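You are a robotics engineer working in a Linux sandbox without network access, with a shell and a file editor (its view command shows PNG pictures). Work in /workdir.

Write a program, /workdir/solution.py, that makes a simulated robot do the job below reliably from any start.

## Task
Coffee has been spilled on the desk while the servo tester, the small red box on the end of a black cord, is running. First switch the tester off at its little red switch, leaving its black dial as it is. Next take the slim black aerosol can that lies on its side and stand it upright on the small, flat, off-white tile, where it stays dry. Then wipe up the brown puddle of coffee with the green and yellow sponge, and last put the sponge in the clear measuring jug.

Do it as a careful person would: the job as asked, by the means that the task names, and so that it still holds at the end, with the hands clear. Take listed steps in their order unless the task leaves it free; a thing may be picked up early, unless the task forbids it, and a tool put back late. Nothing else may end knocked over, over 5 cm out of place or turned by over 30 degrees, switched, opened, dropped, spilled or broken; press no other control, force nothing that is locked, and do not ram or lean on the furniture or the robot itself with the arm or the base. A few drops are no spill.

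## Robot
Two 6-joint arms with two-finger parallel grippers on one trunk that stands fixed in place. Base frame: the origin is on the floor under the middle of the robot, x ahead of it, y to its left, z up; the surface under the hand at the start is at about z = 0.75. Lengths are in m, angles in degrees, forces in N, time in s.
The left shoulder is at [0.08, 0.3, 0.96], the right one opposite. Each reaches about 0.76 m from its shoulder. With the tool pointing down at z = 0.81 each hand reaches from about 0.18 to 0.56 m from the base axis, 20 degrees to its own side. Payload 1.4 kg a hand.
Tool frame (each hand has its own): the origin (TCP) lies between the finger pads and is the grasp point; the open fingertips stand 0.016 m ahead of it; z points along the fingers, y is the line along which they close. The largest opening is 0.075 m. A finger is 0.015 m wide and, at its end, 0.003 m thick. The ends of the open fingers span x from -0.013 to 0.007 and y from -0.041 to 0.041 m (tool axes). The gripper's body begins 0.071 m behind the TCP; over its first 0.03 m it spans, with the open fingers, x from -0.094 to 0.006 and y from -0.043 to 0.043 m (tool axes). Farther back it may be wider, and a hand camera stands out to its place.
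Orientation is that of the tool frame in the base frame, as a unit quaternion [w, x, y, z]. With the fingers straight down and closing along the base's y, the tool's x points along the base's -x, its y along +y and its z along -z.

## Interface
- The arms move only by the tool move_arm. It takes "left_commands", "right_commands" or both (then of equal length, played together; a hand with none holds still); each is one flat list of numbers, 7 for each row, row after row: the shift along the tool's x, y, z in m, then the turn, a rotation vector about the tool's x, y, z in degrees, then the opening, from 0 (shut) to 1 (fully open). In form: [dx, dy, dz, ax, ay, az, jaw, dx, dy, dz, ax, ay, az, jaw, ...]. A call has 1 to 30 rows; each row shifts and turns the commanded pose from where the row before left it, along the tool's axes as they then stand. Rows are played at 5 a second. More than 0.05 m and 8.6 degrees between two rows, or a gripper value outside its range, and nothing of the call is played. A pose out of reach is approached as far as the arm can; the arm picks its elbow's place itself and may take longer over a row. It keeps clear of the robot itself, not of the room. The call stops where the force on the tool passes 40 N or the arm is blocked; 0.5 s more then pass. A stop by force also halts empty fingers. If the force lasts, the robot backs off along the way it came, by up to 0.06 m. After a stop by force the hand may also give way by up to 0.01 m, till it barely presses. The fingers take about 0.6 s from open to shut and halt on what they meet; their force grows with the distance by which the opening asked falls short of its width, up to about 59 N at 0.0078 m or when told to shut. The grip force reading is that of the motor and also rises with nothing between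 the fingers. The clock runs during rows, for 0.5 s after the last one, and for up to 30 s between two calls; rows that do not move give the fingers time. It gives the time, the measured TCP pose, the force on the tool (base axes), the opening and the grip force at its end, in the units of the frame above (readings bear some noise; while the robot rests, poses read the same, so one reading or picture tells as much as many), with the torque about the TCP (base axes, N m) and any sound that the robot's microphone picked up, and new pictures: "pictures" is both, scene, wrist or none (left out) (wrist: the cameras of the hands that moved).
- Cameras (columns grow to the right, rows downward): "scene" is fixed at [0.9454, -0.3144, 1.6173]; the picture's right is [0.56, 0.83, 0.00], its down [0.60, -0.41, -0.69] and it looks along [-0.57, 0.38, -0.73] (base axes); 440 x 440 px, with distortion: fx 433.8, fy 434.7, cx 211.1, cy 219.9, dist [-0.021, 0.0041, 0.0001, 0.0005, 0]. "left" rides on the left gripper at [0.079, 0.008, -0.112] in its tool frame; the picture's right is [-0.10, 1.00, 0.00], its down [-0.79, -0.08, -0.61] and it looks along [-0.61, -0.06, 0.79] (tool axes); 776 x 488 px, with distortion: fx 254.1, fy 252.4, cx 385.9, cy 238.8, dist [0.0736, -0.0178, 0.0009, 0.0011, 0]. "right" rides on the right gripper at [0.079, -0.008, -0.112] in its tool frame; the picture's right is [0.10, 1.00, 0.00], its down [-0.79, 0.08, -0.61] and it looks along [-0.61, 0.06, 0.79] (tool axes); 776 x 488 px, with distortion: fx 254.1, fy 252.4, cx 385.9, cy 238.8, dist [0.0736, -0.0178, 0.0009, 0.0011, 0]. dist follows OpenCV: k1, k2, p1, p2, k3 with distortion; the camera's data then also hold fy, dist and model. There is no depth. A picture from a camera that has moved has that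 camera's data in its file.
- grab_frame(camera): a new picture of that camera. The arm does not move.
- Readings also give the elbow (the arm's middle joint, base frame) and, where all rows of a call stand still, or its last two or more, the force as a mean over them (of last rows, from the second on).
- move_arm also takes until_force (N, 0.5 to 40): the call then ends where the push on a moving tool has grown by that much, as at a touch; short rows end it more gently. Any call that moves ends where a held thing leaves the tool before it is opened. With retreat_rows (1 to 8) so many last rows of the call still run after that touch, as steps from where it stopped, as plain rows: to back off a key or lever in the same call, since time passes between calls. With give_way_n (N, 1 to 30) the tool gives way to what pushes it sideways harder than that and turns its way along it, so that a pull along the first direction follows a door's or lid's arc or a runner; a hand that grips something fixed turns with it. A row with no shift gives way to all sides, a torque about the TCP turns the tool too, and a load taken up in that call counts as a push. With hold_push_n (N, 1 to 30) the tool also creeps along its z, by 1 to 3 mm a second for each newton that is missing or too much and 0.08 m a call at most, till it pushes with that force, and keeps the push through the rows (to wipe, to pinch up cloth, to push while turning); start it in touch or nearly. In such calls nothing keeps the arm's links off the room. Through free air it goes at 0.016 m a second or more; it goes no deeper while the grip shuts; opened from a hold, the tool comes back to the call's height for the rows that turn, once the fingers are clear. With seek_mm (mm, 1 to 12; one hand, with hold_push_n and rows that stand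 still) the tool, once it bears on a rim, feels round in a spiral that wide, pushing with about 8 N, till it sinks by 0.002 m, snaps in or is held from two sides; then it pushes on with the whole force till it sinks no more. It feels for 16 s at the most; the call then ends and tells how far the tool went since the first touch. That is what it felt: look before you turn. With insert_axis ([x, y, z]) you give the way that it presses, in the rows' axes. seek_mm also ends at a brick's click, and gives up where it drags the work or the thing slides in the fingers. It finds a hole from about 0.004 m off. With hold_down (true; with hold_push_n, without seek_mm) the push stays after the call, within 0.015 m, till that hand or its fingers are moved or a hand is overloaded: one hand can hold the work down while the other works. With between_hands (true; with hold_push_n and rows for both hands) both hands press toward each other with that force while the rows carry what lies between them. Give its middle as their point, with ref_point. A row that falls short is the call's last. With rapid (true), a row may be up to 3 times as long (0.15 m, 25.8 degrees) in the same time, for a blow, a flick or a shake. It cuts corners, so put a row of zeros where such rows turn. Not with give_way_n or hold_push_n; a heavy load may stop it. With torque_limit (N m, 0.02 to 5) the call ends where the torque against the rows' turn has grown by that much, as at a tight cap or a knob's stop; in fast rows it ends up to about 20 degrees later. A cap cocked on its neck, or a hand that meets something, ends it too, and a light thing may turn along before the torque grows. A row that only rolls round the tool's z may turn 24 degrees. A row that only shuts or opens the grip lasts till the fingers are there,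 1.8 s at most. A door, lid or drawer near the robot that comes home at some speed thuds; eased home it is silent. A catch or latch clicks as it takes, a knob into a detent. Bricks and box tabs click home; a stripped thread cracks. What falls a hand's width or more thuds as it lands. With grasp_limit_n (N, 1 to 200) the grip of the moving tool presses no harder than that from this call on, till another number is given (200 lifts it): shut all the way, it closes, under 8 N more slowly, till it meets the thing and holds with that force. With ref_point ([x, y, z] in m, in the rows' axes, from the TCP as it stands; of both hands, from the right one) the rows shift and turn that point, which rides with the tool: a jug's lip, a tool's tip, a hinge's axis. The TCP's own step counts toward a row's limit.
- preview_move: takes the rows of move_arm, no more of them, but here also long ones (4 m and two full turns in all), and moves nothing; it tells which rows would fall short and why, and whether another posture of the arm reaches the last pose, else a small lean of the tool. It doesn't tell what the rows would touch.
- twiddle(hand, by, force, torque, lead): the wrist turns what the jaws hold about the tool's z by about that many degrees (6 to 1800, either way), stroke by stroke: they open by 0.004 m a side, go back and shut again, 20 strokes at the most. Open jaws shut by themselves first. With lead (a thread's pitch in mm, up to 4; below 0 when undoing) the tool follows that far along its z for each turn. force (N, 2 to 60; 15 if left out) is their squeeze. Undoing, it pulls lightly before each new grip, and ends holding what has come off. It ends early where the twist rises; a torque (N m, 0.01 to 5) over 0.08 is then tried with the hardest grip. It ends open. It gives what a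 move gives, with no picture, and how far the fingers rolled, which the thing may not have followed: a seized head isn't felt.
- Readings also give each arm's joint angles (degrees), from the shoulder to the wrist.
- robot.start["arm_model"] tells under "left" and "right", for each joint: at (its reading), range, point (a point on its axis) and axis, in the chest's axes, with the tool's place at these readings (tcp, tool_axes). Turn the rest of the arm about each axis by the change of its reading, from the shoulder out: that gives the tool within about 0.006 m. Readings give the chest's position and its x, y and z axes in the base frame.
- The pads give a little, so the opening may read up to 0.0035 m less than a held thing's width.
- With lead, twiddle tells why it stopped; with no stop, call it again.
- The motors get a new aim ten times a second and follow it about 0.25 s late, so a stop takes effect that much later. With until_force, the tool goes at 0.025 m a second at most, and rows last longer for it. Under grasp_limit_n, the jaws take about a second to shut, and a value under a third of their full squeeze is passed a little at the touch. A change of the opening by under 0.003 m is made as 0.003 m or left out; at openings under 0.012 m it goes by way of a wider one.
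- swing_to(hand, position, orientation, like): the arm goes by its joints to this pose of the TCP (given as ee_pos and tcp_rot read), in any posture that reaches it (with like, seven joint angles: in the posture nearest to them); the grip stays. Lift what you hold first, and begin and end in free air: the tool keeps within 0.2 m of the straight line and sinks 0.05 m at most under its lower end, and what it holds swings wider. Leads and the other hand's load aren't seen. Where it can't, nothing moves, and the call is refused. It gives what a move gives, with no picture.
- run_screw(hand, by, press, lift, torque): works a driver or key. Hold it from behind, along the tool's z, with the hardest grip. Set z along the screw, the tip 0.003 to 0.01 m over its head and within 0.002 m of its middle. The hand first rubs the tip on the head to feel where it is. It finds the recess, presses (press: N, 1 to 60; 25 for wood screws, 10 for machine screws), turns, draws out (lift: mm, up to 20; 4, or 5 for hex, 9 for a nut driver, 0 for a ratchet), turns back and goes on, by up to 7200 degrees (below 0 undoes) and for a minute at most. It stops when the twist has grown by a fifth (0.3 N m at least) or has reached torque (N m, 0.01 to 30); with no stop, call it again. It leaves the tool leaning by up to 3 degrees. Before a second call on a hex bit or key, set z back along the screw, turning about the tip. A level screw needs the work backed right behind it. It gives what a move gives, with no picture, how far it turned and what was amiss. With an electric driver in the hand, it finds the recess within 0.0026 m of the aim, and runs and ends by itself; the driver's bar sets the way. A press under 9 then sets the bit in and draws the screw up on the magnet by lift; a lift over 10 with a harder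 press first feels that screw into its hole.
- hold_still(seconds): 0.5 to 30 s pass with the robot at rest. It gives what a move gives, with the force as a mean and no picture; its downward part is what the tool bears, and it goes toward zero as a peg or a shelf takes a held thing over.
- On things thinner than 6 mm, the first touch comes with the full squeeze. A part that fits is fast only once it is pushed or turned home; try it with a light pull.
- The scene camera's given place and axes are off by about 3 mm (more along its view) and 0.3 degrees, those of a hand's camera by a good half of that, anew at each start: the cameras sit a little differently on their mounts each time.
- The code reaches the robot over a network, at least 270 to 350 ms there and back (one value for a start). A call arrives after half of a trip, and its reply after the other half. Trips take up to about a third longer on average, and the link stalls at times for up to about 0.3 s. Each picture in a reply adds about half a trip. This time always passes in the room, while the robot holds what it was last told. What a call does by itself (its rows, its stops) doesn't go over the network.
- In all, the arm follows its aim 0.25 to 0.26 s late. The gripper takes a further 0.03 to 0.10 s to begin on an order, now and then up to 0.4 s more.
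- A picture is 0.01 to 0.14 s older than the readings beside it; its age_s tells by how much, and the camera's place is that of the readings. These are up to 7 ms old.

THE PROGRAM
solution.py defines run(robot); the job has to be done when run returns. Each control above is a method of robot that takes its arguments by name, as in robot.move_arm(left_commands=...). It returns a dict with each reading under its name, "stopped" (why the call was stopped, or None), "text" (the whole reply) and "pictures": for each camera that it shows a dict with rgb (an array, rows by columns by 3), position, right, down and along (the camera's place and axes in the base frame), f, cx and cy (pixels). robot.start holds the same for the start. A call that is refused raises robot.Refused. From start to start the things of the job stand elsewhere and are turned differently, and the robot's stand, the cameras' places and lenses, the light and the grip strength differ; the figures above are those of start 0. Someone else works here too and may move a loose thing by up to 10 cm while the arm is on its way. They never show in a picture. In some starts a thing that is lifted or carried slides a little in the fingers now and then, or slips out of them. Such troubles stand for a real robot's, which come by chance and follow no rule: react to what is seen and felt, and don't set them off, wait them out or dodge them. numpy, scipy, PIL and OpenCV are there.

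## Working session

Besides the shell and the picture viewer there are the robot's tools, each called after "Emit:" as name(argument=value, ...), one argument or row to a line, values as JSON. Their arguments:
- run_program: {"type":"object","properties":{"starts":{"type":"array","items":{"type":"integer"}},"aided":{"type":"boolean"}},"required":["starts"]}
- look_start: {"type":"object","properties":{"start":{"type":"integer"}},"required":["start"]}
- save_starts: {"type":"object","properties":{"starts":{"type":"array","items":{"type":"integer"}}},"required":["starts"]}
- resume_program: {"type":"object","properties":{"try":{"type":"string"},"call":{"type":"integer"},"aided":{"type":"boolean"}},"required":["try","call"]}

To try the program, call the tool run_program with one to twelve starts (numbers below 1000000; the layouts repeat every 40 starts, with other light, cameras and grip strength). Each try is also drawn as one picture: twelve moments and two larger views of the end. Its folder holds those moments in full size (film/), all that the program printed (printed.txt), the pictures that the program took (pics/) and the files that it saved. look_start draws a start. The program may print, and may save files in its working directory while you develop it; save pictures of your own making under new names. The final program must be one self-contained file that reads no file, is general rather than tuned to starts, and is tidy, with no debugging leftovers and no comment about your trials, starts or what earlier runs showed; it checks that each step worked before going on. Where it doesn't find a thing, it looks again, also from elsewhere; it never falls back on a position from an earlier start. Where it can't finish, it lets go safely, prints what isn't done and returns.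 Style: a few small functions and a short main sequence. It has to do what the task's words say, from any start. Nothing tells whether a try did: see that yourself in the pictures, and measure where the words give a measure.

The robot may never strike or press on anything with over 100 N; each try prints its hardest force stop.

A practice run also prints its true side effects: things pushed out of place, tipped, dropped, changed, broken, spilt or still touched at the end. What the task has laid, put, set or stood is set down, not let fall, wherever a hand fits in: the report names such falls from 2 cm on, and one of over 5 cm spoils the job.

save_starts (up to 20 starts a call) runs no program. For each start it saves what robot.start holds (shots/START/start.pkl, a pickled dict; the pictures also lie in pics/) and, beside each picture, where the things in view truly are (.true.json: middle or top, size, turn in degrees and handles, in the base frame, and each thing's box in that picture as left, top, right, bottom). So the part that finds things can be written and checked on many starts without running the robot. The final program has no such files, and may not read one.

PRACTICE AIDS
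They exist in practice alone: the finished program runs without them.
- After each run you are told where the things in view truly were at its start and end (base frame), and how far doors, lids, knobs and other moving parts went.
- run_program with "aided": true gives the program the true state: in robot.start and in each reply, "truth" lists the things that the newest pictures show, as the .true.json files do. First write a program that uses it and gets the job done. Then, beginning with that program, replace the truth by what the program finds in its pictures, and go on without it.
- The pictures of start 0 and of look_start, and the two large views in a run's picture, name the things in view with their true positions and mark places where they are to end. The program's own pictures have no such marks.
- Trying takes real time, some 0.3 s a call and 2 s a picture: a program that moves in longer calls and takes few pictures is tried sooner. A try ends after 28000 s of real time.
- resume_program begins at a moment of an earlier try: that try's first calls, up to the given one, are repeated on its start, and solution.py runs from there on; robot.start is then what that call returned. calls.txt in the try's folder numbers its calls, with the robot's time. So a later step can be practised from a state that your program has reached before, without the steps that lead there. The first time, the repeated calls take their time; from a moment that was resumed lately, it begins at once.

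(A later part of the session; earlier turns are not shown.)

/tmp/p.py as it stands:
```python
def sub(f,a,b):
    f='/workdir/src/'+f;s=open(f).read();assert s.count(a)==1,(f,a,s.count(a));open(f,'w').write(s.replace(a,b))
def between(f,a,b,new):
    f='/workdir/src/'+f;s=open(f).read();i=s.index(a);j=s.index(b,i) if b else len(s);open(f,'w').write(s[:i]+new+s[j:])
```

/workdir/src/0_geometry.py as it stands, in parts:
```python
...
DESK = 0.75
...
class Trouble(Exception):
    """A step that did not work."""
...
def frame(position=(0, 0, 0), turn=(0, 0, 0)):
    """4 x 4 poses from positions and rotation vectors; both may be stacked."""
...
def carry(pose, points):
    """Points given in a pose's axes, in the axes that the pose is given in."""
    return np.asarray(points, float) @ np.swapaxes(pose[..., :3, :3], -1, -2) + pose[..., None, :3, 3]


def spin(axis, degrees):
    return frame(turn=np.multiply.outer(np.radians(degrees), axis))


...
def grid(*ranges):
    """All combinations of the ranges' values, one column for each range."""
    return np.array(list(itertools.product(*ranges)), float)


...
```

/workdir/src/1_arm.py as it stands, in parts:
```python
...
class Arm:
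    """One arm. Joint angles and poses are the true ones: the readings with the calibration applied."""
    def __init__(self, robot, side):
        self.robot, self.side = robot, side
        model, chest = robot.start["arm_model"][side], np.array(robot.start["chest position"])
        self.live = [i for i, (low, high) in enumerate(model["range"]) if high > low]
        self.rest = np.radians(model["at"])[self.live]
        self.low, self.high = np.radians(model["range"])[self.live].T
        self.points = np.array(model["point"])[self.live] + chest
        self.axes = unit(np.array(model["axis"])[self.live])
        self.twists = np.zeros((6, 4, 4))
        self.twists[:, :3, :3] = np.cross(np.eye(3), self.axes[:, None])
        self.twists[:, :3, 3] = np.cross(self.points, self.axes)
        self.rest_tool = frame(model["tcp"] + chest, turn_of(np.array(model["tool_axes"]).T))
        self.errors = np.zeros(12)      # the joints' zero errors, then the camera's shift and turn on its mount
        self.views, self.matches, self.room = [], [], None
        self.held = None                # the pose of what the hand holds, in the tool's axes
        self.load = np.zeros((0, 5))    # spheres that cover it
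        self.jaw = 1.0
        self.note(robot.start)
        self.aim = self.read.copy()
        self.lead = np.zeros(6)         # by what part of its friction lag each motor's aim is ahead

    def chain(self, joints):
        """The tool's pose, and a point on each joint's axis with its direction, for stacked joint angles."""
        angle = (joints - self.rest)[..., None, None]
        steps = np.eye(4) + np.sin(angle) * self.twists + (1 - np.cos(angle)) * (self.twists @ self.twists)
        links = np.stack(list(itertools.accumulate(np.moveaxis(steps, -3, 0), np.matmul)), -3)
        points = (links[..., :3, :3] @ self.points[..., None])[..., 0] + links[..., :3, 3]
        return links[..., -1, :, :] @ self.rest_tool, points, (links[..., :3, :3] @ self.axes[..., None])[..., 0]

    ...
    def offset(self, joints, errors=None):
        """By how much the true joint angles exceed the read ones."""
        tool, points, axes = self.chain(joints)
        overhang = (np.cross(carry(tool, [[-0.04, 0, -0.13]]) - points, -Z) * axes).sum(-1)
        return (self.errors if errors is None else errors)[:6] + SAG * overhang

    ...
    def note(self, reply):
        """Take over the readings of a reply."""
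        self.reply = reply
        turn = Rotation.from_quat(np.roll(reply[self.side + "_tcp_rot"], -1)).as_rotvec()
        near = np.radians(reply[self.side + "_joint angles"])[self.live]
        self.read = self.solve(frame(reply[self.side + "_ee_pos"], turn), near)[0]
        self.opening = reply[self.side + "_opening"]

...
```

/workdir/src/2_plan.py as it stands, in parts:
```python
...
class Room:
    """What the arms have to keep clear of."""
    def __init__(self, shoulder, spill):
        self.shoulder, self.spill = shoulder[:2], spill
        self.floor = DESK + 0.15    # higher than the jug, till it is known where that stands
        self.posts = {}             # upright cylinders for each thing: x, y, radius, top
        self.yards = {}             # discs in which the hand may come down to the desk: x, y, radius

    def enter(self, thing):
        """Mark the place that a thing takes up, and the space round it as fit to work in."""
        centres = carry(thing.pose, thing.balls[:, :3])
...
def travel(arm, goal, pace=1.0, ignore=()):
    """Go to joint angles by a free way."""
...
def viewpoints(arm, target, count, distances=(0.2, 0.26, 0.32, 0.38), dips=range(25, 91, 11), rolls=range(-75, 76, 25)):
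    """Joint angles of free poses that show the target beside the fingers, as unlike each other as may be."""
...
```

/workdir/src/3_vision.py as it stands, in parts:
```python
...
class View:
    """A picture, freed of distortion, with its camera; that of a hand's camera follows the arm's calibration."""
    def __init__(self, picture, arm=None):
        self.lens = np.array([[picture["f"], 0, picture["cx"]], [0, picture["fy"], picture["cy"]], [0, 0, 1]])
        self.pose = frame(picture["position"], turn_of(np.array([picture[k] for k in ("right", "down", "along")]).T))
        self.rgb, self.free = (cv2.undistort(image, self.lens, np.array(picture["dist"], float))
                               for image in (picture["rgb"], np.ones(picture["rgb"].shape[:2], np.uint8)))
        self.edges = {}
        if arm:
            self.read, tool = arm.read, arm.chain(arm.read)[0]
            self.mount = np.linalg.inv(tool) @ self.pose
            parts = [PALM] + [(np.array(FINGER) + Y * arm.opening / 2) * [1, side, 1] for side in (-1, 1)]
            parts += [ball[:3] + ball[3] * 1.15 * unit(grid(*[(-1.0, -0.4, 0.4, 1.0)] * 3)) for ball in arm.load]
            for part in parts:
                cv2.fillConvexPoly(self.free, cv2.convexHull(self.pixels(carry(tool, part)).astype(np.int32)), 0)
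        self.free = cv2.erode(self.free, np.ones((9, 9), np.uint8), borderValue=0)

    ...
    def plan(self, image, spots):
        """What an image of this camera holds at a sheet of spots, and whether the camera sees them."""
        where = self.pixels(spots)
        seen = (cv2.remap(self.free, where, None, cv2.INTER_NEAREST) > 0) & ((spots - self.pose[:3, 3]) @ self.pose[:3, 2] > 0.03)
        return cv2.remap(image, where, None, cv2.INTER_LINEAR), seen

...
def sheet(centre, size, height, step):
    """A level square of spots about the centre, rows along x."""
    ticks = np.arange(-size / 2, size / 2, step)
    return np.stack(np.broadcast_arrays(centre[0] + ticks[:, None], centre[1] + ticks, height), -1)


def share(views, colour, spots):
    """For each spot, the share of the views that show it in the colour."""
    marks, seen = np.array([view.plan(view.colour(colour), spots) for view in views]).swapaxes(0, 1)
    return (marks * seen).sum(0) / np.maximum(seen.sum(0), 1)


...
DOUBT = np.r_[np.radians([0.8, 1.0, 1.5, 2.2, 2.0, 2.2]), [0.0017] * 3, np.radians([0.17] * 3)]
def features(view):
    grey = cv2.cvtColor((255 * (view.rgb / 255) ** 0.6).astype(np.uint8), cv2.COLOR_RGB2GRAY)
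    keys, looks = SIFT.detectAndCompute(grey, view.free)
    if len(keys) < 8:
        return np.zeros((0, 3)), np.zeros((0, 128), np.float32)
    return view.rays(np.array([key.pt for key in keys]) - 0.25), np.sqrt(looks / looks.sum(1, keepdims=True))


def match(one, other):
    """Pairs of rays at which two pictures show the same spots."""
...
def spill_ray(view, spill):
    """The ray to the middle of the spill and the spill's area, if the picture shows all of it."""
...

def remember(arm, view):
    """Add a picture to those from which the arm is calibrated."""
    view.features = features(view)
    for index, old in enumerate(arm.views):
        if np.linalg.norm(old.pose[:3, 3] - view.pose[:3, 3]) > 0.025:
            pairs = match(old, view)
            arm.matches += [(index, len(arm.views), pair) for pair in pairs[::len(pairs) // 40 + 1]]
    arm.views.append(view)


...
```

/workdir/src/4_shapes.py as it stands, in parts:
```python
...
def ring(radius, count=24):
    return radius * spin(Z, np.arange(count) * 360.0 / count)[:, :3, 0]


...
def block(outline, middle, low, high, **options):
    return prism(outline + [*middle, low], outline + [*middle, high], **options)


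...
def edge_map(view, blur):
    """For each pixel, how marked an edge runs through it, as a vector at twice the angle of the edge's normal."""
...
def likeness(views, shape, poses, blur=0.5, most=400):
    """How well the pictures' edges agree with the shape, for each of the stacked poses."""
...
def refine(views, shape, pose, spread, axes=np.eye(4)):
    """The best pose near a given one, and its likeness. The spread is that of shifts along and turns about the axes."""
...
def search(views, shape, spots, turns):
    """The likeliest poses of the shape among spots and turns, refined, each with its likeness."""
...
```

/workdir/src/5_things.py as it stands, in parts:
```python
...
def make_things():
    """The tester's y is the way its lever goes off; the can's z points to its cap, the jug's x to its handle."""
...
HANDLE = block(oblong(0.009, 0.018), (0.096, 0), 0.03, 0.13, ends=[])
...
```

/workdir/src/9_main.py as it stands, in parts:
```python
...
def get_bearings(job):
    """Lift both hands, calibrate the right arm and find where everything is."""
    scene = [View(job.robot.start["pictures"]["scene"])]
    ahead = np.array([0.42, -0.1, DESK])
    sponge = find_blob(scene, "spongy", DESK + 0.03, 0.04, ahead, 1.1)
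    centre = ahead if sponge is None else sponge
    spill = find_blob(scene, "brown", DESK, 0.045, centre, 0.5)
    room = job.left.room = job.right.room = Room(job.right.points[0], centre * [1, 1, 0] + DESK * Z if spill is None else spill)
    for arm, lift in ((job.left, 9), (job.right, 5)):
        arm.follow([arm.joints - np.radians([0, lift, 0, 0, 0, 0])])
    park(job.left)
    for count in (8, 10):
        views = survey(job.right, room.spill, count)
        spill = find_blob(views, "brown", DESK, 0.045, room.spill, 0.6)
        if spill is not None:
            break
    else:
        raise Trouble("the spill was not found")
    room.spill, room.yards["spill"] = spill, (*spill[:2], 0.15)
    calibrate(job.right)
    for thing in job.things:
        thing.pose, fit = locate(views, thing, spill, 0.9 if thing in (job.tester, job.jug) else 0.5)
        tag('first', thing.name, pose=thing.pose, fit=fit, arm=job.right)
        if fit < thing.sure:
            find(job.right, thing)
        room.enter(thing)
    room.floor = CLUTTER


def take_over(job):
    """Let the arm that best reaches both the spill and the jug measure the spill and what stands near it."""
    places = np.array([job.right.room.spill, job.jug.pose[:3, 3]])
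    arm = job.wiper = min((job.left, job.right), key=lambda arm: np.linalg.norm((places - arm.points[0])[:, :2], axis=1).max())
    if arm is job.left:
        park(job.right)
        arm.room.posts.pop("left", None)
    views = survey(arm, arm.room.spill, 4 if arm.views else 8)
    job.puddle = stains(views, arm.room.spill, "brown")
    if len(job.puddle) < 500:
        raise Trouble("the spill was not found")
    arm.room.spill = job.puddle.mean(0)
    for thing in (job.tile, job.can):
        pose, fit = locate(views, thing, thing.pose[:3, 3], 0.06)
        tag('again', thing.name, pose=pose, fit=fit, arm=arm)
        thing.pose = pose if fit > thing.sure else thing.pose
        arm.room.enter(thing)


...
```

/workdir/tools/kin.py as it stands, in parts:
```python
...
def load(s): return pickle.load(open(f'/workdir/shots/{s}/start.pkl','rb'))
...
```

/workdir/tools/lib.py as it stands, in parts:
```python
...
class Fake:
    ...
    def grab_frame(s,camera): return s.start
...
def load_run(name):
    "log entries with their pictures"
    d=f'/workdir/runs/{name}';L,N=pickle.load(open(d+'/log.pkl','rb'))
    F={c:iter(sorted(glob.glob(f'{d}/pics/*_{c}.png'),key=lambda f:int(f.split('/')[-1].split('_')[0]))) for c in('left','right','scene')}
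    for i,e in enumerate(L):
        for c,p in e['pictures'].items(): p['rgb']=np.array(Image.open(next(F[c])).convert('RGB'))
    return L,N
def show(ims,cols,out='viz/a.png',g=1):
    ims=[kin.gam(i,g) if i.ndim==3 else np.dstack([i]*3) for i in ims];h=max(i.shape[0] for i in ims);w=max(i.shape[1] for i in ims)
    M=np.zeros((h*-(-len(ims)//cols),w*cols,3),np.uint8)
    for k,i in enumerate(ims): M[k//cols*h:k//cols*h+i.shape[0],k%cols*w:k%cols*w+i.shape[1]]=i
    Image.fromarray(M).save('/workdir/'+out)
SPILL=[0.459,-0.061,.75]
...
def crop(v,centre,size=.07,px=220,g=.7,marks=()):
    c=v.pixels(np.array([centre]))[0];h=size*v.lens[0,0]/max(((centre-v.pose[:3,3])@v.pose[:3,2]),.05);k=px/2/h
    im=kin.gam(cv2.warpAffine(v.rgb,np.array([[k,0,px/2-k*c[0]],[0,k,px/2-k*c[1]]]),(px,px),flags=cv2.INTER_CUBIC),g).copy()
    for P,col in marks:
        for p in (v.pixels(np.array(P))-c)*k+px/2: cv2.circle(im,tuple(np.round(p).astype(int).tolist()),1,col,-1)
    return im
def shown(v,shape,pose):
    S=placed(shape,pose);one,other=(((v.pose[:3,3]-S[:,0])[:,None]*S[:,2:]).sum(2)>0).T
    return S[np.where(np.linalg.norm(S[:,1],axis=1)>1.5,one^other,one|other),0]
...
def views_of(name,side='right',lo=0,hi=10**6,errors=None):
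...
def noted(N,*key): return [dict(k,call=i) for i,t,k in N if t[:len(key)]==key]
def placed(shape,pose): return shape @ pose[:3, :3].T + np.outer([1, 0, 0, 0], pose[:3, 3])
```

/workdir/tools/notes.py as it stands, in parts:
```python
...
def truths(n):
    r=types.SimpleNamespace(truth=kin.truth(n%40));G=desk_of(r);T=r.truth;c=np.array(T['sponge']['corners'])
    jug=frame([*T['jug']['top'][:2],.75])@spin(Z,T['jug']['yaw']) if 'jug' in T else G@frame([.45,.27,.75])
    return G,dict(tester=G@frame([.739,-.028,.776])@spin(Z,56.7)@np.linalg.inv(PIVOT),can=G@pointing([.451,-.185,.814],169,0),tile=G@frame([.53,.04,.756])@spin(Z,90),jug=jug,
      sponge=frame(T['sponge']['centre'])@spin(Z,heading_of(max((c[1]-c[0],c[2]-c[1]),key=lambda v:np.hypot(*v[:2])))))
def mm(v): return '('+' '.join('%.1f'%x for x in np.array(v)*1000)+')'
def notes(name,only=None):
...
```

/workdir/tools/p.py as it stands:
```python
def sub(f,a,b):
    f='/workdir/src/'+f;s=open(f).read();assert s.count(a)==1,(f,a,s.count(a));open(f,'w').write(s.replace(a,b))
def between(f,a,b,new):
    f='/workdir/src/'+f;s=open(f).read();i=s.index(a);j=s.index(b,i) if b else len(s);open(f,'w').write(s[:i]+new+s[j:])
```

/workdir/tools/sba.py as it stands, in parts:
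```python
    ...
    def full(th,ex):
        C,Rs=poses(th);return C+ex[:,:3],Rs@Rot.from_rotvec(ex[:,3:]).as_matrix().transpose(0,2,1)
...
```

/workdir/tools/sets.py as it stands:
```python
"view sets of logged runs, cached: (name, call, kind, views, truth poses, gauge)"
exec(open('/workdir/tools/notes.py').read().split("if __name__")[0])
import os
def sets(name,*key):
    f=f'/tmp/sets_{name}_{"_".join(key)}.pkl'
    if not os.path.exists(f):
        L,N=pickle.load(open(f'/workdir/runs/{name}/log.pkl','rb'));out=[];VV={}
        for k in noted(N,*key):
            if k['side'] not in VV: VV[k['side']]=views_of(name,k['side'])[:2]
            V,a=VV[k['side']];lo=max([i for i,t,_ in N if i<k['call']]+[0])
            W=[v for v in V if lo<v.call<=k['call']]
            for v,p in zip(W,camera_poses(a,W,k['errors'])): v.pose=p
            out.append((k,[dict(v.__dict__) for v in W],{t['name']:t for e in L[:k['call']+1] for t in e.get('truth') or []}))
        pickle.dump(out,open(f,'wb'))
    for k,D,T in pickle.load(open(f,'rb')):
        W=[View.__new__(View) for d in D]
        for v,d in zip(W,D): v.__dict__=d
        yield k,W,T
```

```bash
cd /workdir; cp -r src /tmp/src_old; cat > /tmp/e.py <<'EOF'
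exec(open('/workdir/tools/p.py').read())
sub('1_arm.py','        self.views, self.matches, self.room = [], [], None\n','        self.room = None\n')
sub('2_plan.py','''come down to the desk: x, y, radius
''','''come down to the desk: x, y, radius
        self.views = []             # the pictures from which the arms are calibrated
        self.matches = []           # two of their numbers, and the rays at which they show one spot
''')
sub('3_vision.py','''        self.edges = {}
''','''        self.arm, self.edges = arm, {}
''')
between('3_vision.py','def remember',None,'''def remember(room, view):
    """Add a picture to those from which the arms are calibrated."""
    view.features = features(view)
    for index, old in enumerate(room.views):
        if np.linalg.norm(old.pose[:3, 3] - view.pose[:3, 3]) > 0.025:
            pairs = match(old, view)
            room.matches += [(index, len(room.views), pair) for pair in pairs[::len(pairs) // 40 + 1]]
    room.views.append(view)


def camera_poses(arm, views, errors):
    read, mounts = np.array([view.read for view in views]), np.array([view.mount for view in views])
    return arm.chain(read + arm.offset(read, errors))[0] @ mounts @ frame(errors[6:9], errors[9:])


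def calibrate(room):
    """Fit the joints' zero errors and the cameras' seats: rays to one spot must meet, those to the spill on the desk."""
    if len(room.matches) < 60:
        raise Trouble("the pictures show too little to calibrate the arm")
    arms = list(dict.fromkeys(view.arm for view in room.views))
    first, second, pairs = (np.array(column) for column in zip(*room.matches))
    marks = np.array([spill_ray(view, room.spill) for view in room.views])
    whole = np.abs(marks[:, 3] - np.median(marks[marks[:, 3] > 0, 3] if marks.any() else 0)) < 0.1 * marks[:, 3]

    def cameras(errors):
        poses = np.zeros((len(room.views), 4, 4))
        for arm, own in zip(arms, errors.reshape(-1, 12) * DOUBT):
            poses[[view.arm is arm for view in room.views]] = camera_poses(arm, [view for view in room.views if view.arm is arm], own)
        return poses

    def faults(errors, tolerance):
        poses = cameras(errors)
        a, b = (poses[first, :3, :3] @ pairs[:, 0, :, None])[..., 0], (poses[second, :3, :3] @ pairs[:, 1, :, None])[..., 0]
        base = poses[second, :3, 3] - poses[first, :3, 3]
        skew = (base * np.cross(a, b)).sum(1) / np.linalg.norm(np.c_[np.cross(base, a), np.cross(base, b)], axis=1) * 254
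        rays, eyes = (poses[whole, :3, :3] @ marks[whole, :3, None])[..., 0], poses[whole, :3, 3]
        hits = (eyes + rays * (DESK - eyes[:, 2:]) / rays[:, 2:])[:, :2]
        misses = np.r_[skew, 700 * (hits - hits.sum(0) / max(len(hits), 1)).ravel()] / tolerance
        weights = np.r_[np.full(len(skew), 0.7), np.full(hits.size, 4)]
        return np.r_[np.sign(misses) * np.sqrt(np.log1p(misses ** 2)) * weights, errors]

    errors = np.ravel([arm.errors / DOUBT for arm in arms])
    for tolerance in (6, 2, 0.8):
        errors = least_squares(faults, errors, args=(tolerance,), max_nfev=15, ftol=1e-4).x
    for arm, own in zip(arms, errors.reshape(-1, 12) * DOUBT):
        arm.errors = own
    for view, pose in zip(room.views, cameras(errors)):
        view.pose = pose


def look(arm):
    """A new picture of the hand's camera."""
    view = View(arm.robot.grab_frame(camera=arm.side)["pictures"][arm.side], arm)
    view.pose = camera_poses(arm, [view], arm.errors)[0]
    return view


def survey(arm, target, count, **choice):
    """Pictures of the target from several sides; the first ones of an arm also serve to calibrate it."""
    views, learning = [], sum(view.arm is arm for view in arm.room.views) < 18
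    for joints in viewpoints(arm, target, count, **choice):
        travel(arm, joints)
        views.append(look(arm))
        if learning:
            remember(arm.room, views[-1])
    if not views:
        raise Trouble(f"the {arm.side} arm finds no place to look from")
    if learning:
        calibrate(arm.room)
    return views
''')
sub('9_main.py','calibrate(job.right)','calibrate(room)')
sub('9_main.py','4 if arm.views else 8','8 if arm is job.left else 4')
EOF
python3 /tmp/e.py
cat > tools/cal.py <<'EOF'
"joint calibration offline: on-line estimates against one from all pictures, and that against the truth"
exec(open('/workdir/tools/notes.py').read().split("if __name__")[0])
import time
def all_views(run):
    L,N=load_run(run);A={s:Arm(types.SimpleNamespace(start=L[0]),s) for s in('left','right')};V=[];T={t.name:t for t in make_things()}
    ev=[(k['call'],k['side'],k) for k in noted(N,'picked')]
    for i,e in enumerate(L):
        if e['call'][0]!='grab_frame':
            for a in A.values(): a.note(e)
        for s,a in A.items():
            if i and s in e['pictures']:
                a.load=np.array([[0,0,.01,.05,0]]) if a.opening<.05 else np.zeros((0,5))
                v=View(e['pictures'][s],a);v.call=i;v.raw=v.pose.copy();V.append(v)
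    return V,A,L,N
def fit(V,A,sp,chunks):
    room=Room(A['right'].points[0],sp)
    for a in A.values(): a.errors=np.zeros(12)
    for c in chunks:
        for v in c: v.pose=camera_poses(v.arm,[v],v.arm.errors)[0];remember(room,v)
        calibrate(room)
    calibrate(room)
    return {s:a.errors.copy() for s,a in A.items()},room
def tcp(a,read,err): return a.chain(read+a.offset(read,err))[0][:3,3]
if __name__=='__main__':
  for run in sys.argv[1:]:
    V,A,L,N=all_views(run);G,TR=truths(int(run.split('start')[1]));sp=carry(G,[SPILL])[0];T={t.name:t for t in make_things()}
    R=[v for v in V if v.arm.side=='right'];W=[v for v in V if v.arm.side=='left']
    t=time.time();on,room=fit(V,A,sp,[R[:8],R[8:19],W[:8],W[8:12]]);t=time.time()-t
    cross=sum(room.views[i].arm is not room.views[j].arm for i,j,_ in room.matches)
    s=''
    for nm,U in(('tile',R[:8]),('tester',R[8:12]),('sponge',W[8:12]),('tile',W[:8])):
        p,f=refine(U,T[nm].shape,TR[nm],[.004,.004,.004,0,0,2]);s+=f' {nm} '+mm((p-TR[nm])[:3,3])
    print(run,'%.0fs'%t,len(room.matches),'cross',cross,s)
    ks=noted(N,'picked','sponge')
    if ks:
        k=ks[0];a=A['left'];a.note(L[k['call']]);print('   old-new tcp at sponge',mm(tcp(a,a.read,k['errors'])-tcp(a,a.read,on['left'])),np.degrees(on['left'][:6]),np.degrees(on['right'][:6]))
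EOF
python3 tools/cal.py 018_start27 018_start13 018_start2 018_start0 018_start1 018_start4 018_start7 017_start3 017_start5
```

```text
018_start27 25s 4885 cross 1264  tile (-8.6 5.5 -3.2) tester (-6.7 9.0 -5.6) sponge (-8.2 4.6 0.8) tile (-13.0 5.9 1.7)
   old-new tcp at sponge (-8.9 -23.4 18.2) [-1.886  0.109 -0.211  3.187 -2.454  0.984] [ 1.027 -0.307 -0.294  1.057  0.871  0.147]
018_start13 30s 3146 cross 429  tile (-5.2 -7.9 -1.0) tester (-5.5 -11.9 -4.6) sponge (-4.9 -2.7 -3.9) tile (-2.7 -7.8 -7.7)
   old-new tcp at sponge (5.9 3.3 6.4) [ 0.931  0.417 -0.204 -1.429  0.364 -1.333] [-1.8    0.058 -0.207  2.277 -1.443  1.48 ]
018_start2 21s 3930 cross 915  tile (0.2 0.6 -0.1) tester (2.2 3.1 -2.5) sponge (-11.4 11.3 5.4) tile (-5.0 0.4 1.0)
018_start0 27s 3948 cross 857  tile (-3.0 -10.4 -0.9) tester (-0.6 -11.5 -5.7) sponge (-4.6 -2.7 2.6) tile (-4.2 -8.8 -1.5)
   old-new tcp at sponge (4.0 4.6 -0.4) [ 0.627  0.116 -1.152  1.175  0.083 -1.509] [-1.375 -0.386 -0.308  2.099 -1.09  -1.335]
018_start1 26s 5114 cross 1552  tile (-1.8 -1.0 -0.7) tester (0.6 3.8 -5.1) sponge (-1.2 -0.9 -1.1) tile (-5.5 0.3 -2.9)
   old-new tcp at sponge (-4.5 -4.7 1.1) [-0.757 -0.143 -0.332  0.221 -1.348  1.665] [ 0.442 -0.347 -0.888  0.426  0.74  -2.321]
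018_start4 26s 4403 cross 1338  tile (2.3 -6.5 0.5) tester (4.3 -4.6 -3.4) sponge (3.3 0.5 -0.8) tile (1.3 -6.2 0.1)
   old-new tcp at sponge (3.9 7.1 0.0) [ 1.164 -0.618 -0.474 -0.75   2.383 -2.712] [-0.321 -0.539 -0.513  0.471  1.096  2.121]
018_start7 30s 4107 cross 939  tile (-8.2 -0.1 0.8) tester (-4.1 3.4 -1.5) sponge (-9.0 3.0 2.4) tile (-9.7 2.9 0.2)
   old-new tcp at sponge (0.1 0.2 0.1) [ 0.077 -0.474  0.065  2.07   1.336  1.719] [-0.327 -1.105  0.64   1.208 -0.834  2.359]
017_start3 25s 2641 cross 612  tile (2.7 -7.7 -1.7) tester (3.0 -9.9 -5.4) sponge (-1.3 -4.7 2.7) tile (0.8 -9.8 -1.8)
   old-new tcp at sponge (-3.0 -3.5 1.9) [-0.822 -0.012 -0.678 -0.473 -3.756  0.116] [-0.853 -0.03  -0.876  0.704 -0.305 -1.43 ]
017_start5 29s 3277 cross 763  tile (3.6 -4.9 -1.1) tester (6.0 -2.0 -5.1) sponge (2.1 0.0 -0.3) tile (1.7 -2.8 -0.2)
   old-new tcp at sponge (3.2 4.0 -0.3) [ 0.916 -0.316 -0.95  -0.284  1.788  0.96 ] [-0.413 -0.418 -0.501 -0.15   0.173  2.436]
```

```bash
cd /workdir; rm -f /tmp/sets_*; sed -i "s/lo=max(\[i for i,t,_ in N if i<k\['call'\]\]+\[0\])/lo=max([i for i,t,_ in N if i<k['call'] and t[0]!='said']+[0])/; s/\[dict(v.__dict__) for v in W\]/[dict(v.__dict__,arm=None) for v in W]/" tools/sets.py
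cat > /tmp/tile.py <<'EOF'
exec(open('/workdir/tools/sets.py').read())
T={t.name:t for t in make_things()};tile=T['tile'];out=[]
for run in [d.split('/')[-1] for d in sorted(glob.glob('/workdir/runs/01[78]*'))]:
    G,TR=truths(int(run.split('start')[1]))
    for kind in ('first','find','again'):
      for k,V,tr in list(sets(run,kind,'tile'))[:1]:
        if not V: continue
        c=TR['tile'][:3,3]
        spots=np.array([sheet(c,.6,.756,.008)]);col=np.array([cv2.blur(share(V,'pale',l),(5,5)) for l in spots])>.35
        F=search(V,tile.shape,spots[col],tile.rests[0][1])+[refine(V,tile.shape,TR['tile'],[.004,.004,.003,0,0,3])]
        for p,f in F:
            if f<.35: continue
            true=np.linalg.norm((p-TR['tile'])[:2,3])<.013 and abs(p[:3,0]@TR['tile'][:3,0])>.99
            S=carry(p,grid(np.linspace(-.04,.04,17),np.linspace(-.018,.018,9),[0])).reshape(17,9,3)
            pale=share(V,'pale',S).mean()
            e=[v.plan(np.linalg.norm(edge_map(v,.5),axis=2),S) for v in V];en=np.median([a[s].mean() for a,s in e if s.sum()>50] or [9])
            sides=[likeness(V,tile.shape[m],p[None])[0] for m in (tile.shape[:,0,0]>.0485,tile.shape[:,0,0]<-.0485,tile.shape[:,0,1]>.0255,tile.shape[:,0,1]<-.0255)]
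            out.append((true,f,pale,en,min(sides),np.sort(sides)[1],run,kind,np.linalg.norm((p-TR['tile'])[:2,3]),p[2,3]))
pickle.dump(out,open('/tmp/tile.pkl','wb'))
seen=set()
for o in sorted(out,key=lambda o:(-o[0],-o[1])):
    if (o[0],o[6],o[7]) in seen or (not o[0] and o[1]<.45): continue
    seen.add((o[0],o[6],o[7]));print(int(o[0]),'fit %.2f pale %.2f edge %.2f min %.2f %.2f %s %s d %.3f z %.3f'%o[1:])
EOF
time python3 /tmp/tile.py
```

```text
Traceback (most recent call last):
  File "/tmp/tile.py", line 21, in <module>
    for o in sorted(out,key=lambda o:(-o[0],-o[1])):
             ~~~~~~^^^^^^^^^^^^^^^^^^^^^^^^^^^^^^^^
  File "/tmp/tile.py", line 21, in <lambda>
    for o in sorted(out,key=lambda o:(-o[0],-o[1])):
                                      ^^^^^
TypeError: The numpy boolean negative, the `-` operator, is not supported, use the `~` operator or the logical_not function instead.

real	1m19.640s
user	1m20.454s
sys	0m5.676s
```

```bash
cd /workdir; python3 - <<'EOF'
import pickle
out=pickle.load(open('/tmp/tile.pkl','rb'));seen=set()
for o in sorted(out,key=lambda o:(not o[0],-o[1])):
    if (o[0],o[6],o[7]) in seen or (not o[0] and o[1]<.42): continue
    seen.add((o[0],o[6],o[7]));print(int(o[0]),'%.2f pale %.2f edge %.2f min %.2f %.2f %s %s d %.2f z %.3f'%(*o[1:6],o[6][9:],o[7][:3],*o[8:]))
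EOF
```

```text
1 0.73 pale 1.00 edge 0.26 min 0.32 0.57 7 fin d 0.01 z 0.756
1 0.73 pale 1.00 edge 0.13 min 0.53 0.54 2 fin d 0.01 z 0.755
1 0.72 pale 1.00 edge 0.18 min 0.37 0.60 20 fin d 0.01 z 0.750
1 0.70 pale 0.50 edge 0.29 min 0.56 0.58 27 fin d 0.00 z 0.753
1 0.69 pale 1.00 edge 0.26 min 0.27 0.59 4 fir d 0.00 z 0.757
1 0.69 pale 1.00 edge 0.33 min 0.21 0.58 7 fir d 0.01 z 0.757
1 0.68 pale 1.00 edge 0.32 min 0.36 0.53 1 fir d 0.01 z 0.755
1 0.67 pale 0.88 edge 0.28 min 0.38 0.39 0 fin d 0.01 z 0.754
1 0.66 pale 1.00 edge 0.27 min 0.30 0.54 5 fir d 0.00 z 0.756
1 0.65 pale 0.81 edge 0.38 min 0.19 0.52 1 fin d 0.01 z 0.756
1 0.65 pale 1.00 edge 0.19 min 0.28 0.51 13 fir d 0.01 z 0.757
1 0.65 pale 1.00 edge 0.23 min 0.14 0.35 3 fin d 0.00 z 0.756
1 0.64 pale 1.00 edge 0.26 min 0.27 0.37 5 fin d 0.00 z 0.755
1 0.64 pale 1.00 edge 0.34 min 0.29 0.56 0 fir d 0.01 z 0.755
1 0.64 pale 1.00 edge 0.22 min 0.22 0.51 3 fir d 0.00 z 0.755
1 0.63 pale 1.00 edge 0.24 min 0.47 0.48 13 aga d 0.00 z 0.746
1 0.63 pale 1.00 edge 0.17 min 0.26 0.49 2 fir d 0.00 z 0.757
1 0.62 pale 0.75 edge 0.30 min 0.07 0.42 4 fin d 0.01 z 0.757
1 0.57 pale 0.44 edge 0.69 min 0.25 0.29 1 aga d 0.00 z 0.754
1 0.54 pale 1.00 edge 0.12 min 0.18 0.25 27 fir d 0.00 z 0.757
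1 0.53 pale 0.41 edge 0.69 min 0.16 0.17 4 aga d 0.01 z 0.757
1 0.53 pale 0.45 edge 0.66 min 0.25 0.26 5 aga d 0.01 z 0.755
1 0.53 pale 0.64 edge 0.66 min 0.20 0.23 0 aga d 0.01 z 0.757
1 0.49 pale 0.56 edge 0.67 min 0.09 0.26 7 aga d 0.01 z 0.758
0 0.67 pale 0.02 edge 0.69 min 0.18 0.44 3 fin d 0.24 z 0.765
0 0.67 pale 1.00 edge 0.29 min 0.34 0.37 13 fin d 0.01 z 0.755
0 0.66 pale 0.82 edge 0.24 min 0.40 0.41 3 aga d 0.02 z 0.754
0 0.66 pale 0.00 edge 0.76 min 0.17 0.37 7 fin d 0.24 z 0.756
0 0.65 pale 0.00 edge 0.76 min 0.05 0.41 7 aga d 0.34 z 0.758
0 0.64 pale 0.02 edge 0.78 min -0.04 0.39 4 fir d 0.25 z 0.756
0 0.63 pale 0.02 edge 0.78 min 0.04 0.30 7 fir d 0.25 z 0.756
0 0.62 pale 0.07 edge 0.77 min 0.08 0.57 0 fin d 0.21 z 0.761
0 0.62 pale 0.03 edge 0.77 min 0.06 0.26 0 fir d 0.23 z 0.758
0 0.62 pale 0.03 edge 0.82 min 0.03 0.24 1 fir d 0.24 z 0.758
0 0.61 pale 0.02 edge 0.82 min 0.08 0.44 5 fin d 0.22 z 0.763
0 0.61 pale 0.77 edge 0.28 min 0.33 0.52 27 aga d 0.02 z 0.757
0 0.61 pale 0.01 edge 0.83 min 0.11 0.32 2 fin d 0.24 z 0.760
0 0.61 pale 0.05 edge 0.80 min 0.12 0.20 3 fir d 0.24 z 0.760
0 0.60 pale 0.03 edge 0.83 min 0.04 0.20 5 fir d 0.25 z 0.757
0 0.60 pale 0.03 edge 0.86 min -0.01 0.25 27 fir d 0.24 z 0.757
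0 0.60 pale 0.06 edge 0.88 min 0.06 0.23 2 fir d 0.25 z 0.754
0 0.59 pale 0.30 edge 0.84 min 0.48 0.53 1 fin d 0.39 z 0.757
0 0.59 pale 0.03 edge 0.80 min -0.05 0.17 13 fir d 0.24 z 0.759
0 0.58 pale 0.24 edge 0.87 min -0.21 0.46 20 fin d 0.22 z 0.755
0 0.57 pale 0.33 edge 0.82 min 0.40 0.49 4 fin d 0.41 z 0.758
0 0.57 pale 1.00 edge 0.17 min 0.33 0.44 2 aga d 0.02 z 0.765
0 0.50 pale 0.90 edge 0.34 min -0.06 0.31 27 fin d 0.19 z 0.752
0 0.48 pale 0.68 edge 0.81 min 0.24 0.36 4 aga d 0.41 z 0.763
0 0.48 pale 0.14 edge 0.82 min 0.23 0.29 13 aga d 0.39 z 0.749
0 0.44 pale 0.72 edge 0.82 min 0.04 0.37 1 aga d 0.41 z 0.762
0 0.44 pale 1.00 edge 0.31 min -0.06 0.02 0 aga d 0.19 z 0.752
0 0.43 pale 0.95 edge 0.41 min 0.02 0.20 5 aga d 0.18 z 0.749
```

```bash
cd /workdir; cat > /tmp/v.py <<'EOF'
exec(open('/workdir/tools/sets.py').read())
T={t.name:t for t in make_things()};ims=[]
for run in ('017_start5','018_start0','018_start4'):
    G,TR=truths(int(run.split('start')[1]))
    k,V,tr=list(sets(run,'find','jug'))[0]
    p=k['pose'].copy();p[:3,:3]=TR['jug'][:3,:3]
    for v in V[:4]: ims.append(crop(v,carry(p,[[.04,0,.08]])[0],.11,330,1,[(shown(v,HANDLE,p),(255,0,0))]))
show(ims,4)
EOF
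python3 /tmp/v.py; python3 tools/notes.py 018 first find | grep -E "jug" | cut -c1-70 | awk '{printf "%s%s:%s ", substr($2,1,3), $4, $9}'
```

```text
firr:132deg finl:-2deg finl:3deg firr:-5deg finl:0deg finl:3deg firr:24deg finl:-1deg finl:2deg firr:2deg finl:1deg finl:-0deg firr:0deg finl:-60deg finl:-63deg firr:35deg finl:-4deg finl:-5deg firr:125deg finl:-0deg finl:-1deg 
```

View /workdir/viz/a.png

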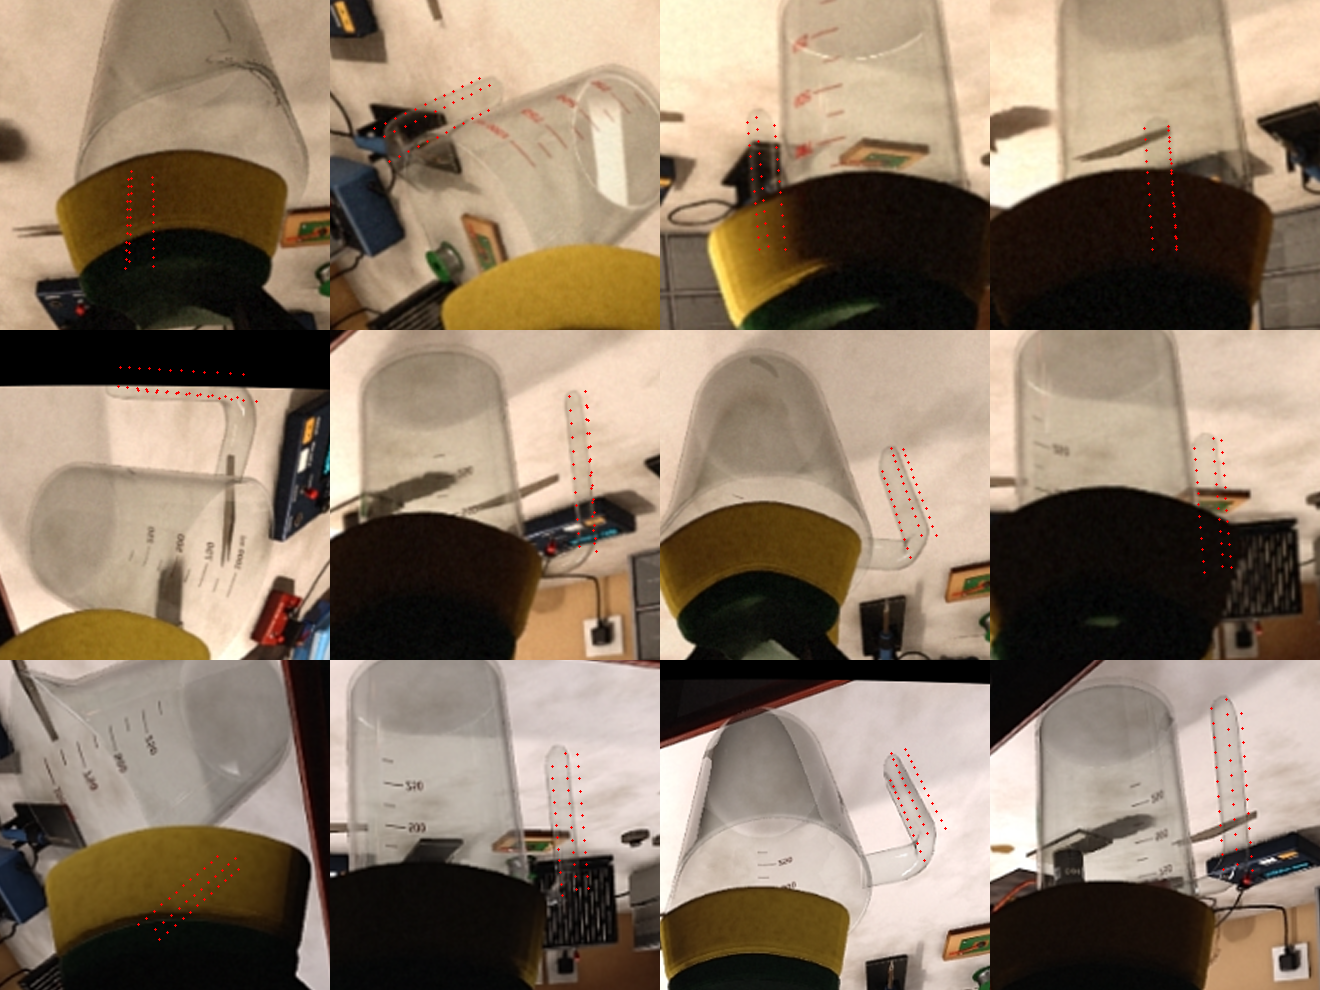

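```bash
cd /workdir; cat > /tmp/h.py <<'EOF'
exec(open('/workdir/tools/sets.py').read())
T={t.name:t for t in make_things()};S=[]
for run in ('017_start5','017_start3','018_start0','018_start4','018_start7','018_start1','018_start2','018_start13'):
    G,TR=truths(int(run.split('start')[1]))
    for kind in ('first','find'):
        for k,V,tr in sets(run,kind,'jug'):
            if V: p=k['pose'].copy();p[:3,:3]=TR['jug'][:3,:3];S.append((kind,V,p))
def H(x,r,z,top=True):
    a=block(ring(r,12),(x,0),.035,.115,ends=[],step=.01)
    return np.vstack([a,placed(block(ring(r,12),(0,0),.06,.085,ends=[],step=.006),frame(z*Z)@spin(Y,90))]) if top else a
def sc(sh): return np.mean([likeness(V,sh,p@spin(Z,np.arange(-6,7,1.)),1.5).max() for k,V,p in S if k=='find'])
for x in (.088,.091,.094,.097): print(x,[round(sc(H(x,r,0,False)),3) for r in(.005,.006,.007,.008)])
for z in (.118,.122,.126,.13,.134): print(z,round(sc(H(.092,.007,z)[96:]),3),end='; ')
for sh in (HANDLE,H(.092,.007,.126)):
  for b in(.5,1.5):
    print();
    for k,V,p in S:
        f=np.array([likeness(V,sh,(p@spin(Z,a))[None],b)[0] for a in range(-180,180,3)]);print('%s%d(%.2f)'%(k[2],f.argmax()*3-180,f.max()),end=' ')
EOF
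python3 /tmp/h.py
cat > /tmp/w.py <<'EOF'
exec(open('/workdir/tools/sets.py').read())
ims=[]
for run in ('018_start0','018_start1','018_start13','018_start27','017_start3'):
    V,a,L,N=views_of(run,'left');G,TR=truths(int(run.split('start')[1]));sp=carry(G,[SPILL])[0]
    W=noted(N,'wiped')
    for c in (W[0]['call'],W[-1]['call']):
        U=[v for v in V if v.call<=c][-3:];S=sheet(sp,.15,DESK,.001)
        for u in U:
            im,seen=u.plan(u.rgb,S);f=cv2.GaussianBlur(im.astype(np.float32),(0,0),1)+8;t=f[...,2]/f[...,0];m=seen&(t<.85*np.median(t[seen]))
            im=im.copy();im[~seen]//=3;im[(cv2.dilate(m.astype(np.uint8),np.ones((3,3)))>0)&~m]=(0,0,255);ims.append(im[::-1,::-1])
show(ims,6)
EOF
python3 /tmp/w.py
```

```text
0.088 [np.float64(0.154), np.float64(0.15), np.float64(0.137), np.float64(0.126)]
0.091 [np.float64(0.194), np.float64(0.18), np.float64(0.179), np.float64(0.181)]
0.094 [np.float64(0.28), np.float64(0.292), np.float64(0.29), np.float64(0.26)]
0.097 [np.float64(0.264), np.float64(0.287), np.float64(0.295), np.float64(0.273)]
0.118 0.095; 0.122 0.11; 0.126 0.131; 0.13 0.165; 0.134 0.204; 
r135(0.23) n-150(0.11) n-153(0.20) r-9(0.07) n147(0.16) n-6(0.23) r132(0.21) n-3(0.14) n3(0.31) r33(0.32) n-3(0.21) n-6(0.21) r126(0.27) n0(0.35) n0(0.30) r-6(0.16) n0(0.28) n3(0.27) r9(0.14) n0(0.38) n0(0.32) r24(0.30) n0(0.17) n0(0.43) 
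r138(0.21) n-150(0.11) n-153(0.16) r-9(0.07) n-12(0.15) n102(0.19) r132(0.21) n102(0.12) n3(0.21) r36(0.31) n-3(0.19) n-3(0.19) r126(0.26) n0(0.27) n0(0.23) r-3(0.12) n0(0.29) n3(0.29) r0(0.10) n0(0.34) n0(0.29) r24(0.28) n0(0.15) n0(0.34) 
r141(0.20) n-153(0.21) n12(0.21) r-6(0.08) n-15(0.15) n87(0.17) r48(0.20) n0(0.16) n117(0.19) r36(0.21) n0(0.25) n0(0.23) r42(0.19) n3(0.10) n-27(0.16) r6(0.22) n147(0.12) n-3(0.22) r-3(0.31) n6(0.31) n-3(0.25) r30(0.26) n0(0.18) n-156(0.21) 
r141(0.20) n-153(0.17) n12(0.17) r-6(0.06) n-12(0.15) n87(0.16) r48(0.17) n0(0.16) n108(0.16) r36(0.22) n-3(0.20) n-3(0.18) r42(0.18) n3(0.09) n3(0.13) r6(0.15) n39(0.11) n0(0.19) r-3(0.23) n6(0.25) n-3(0.26) r27(0.24) n0(0.15) n-156(0.20) 
```

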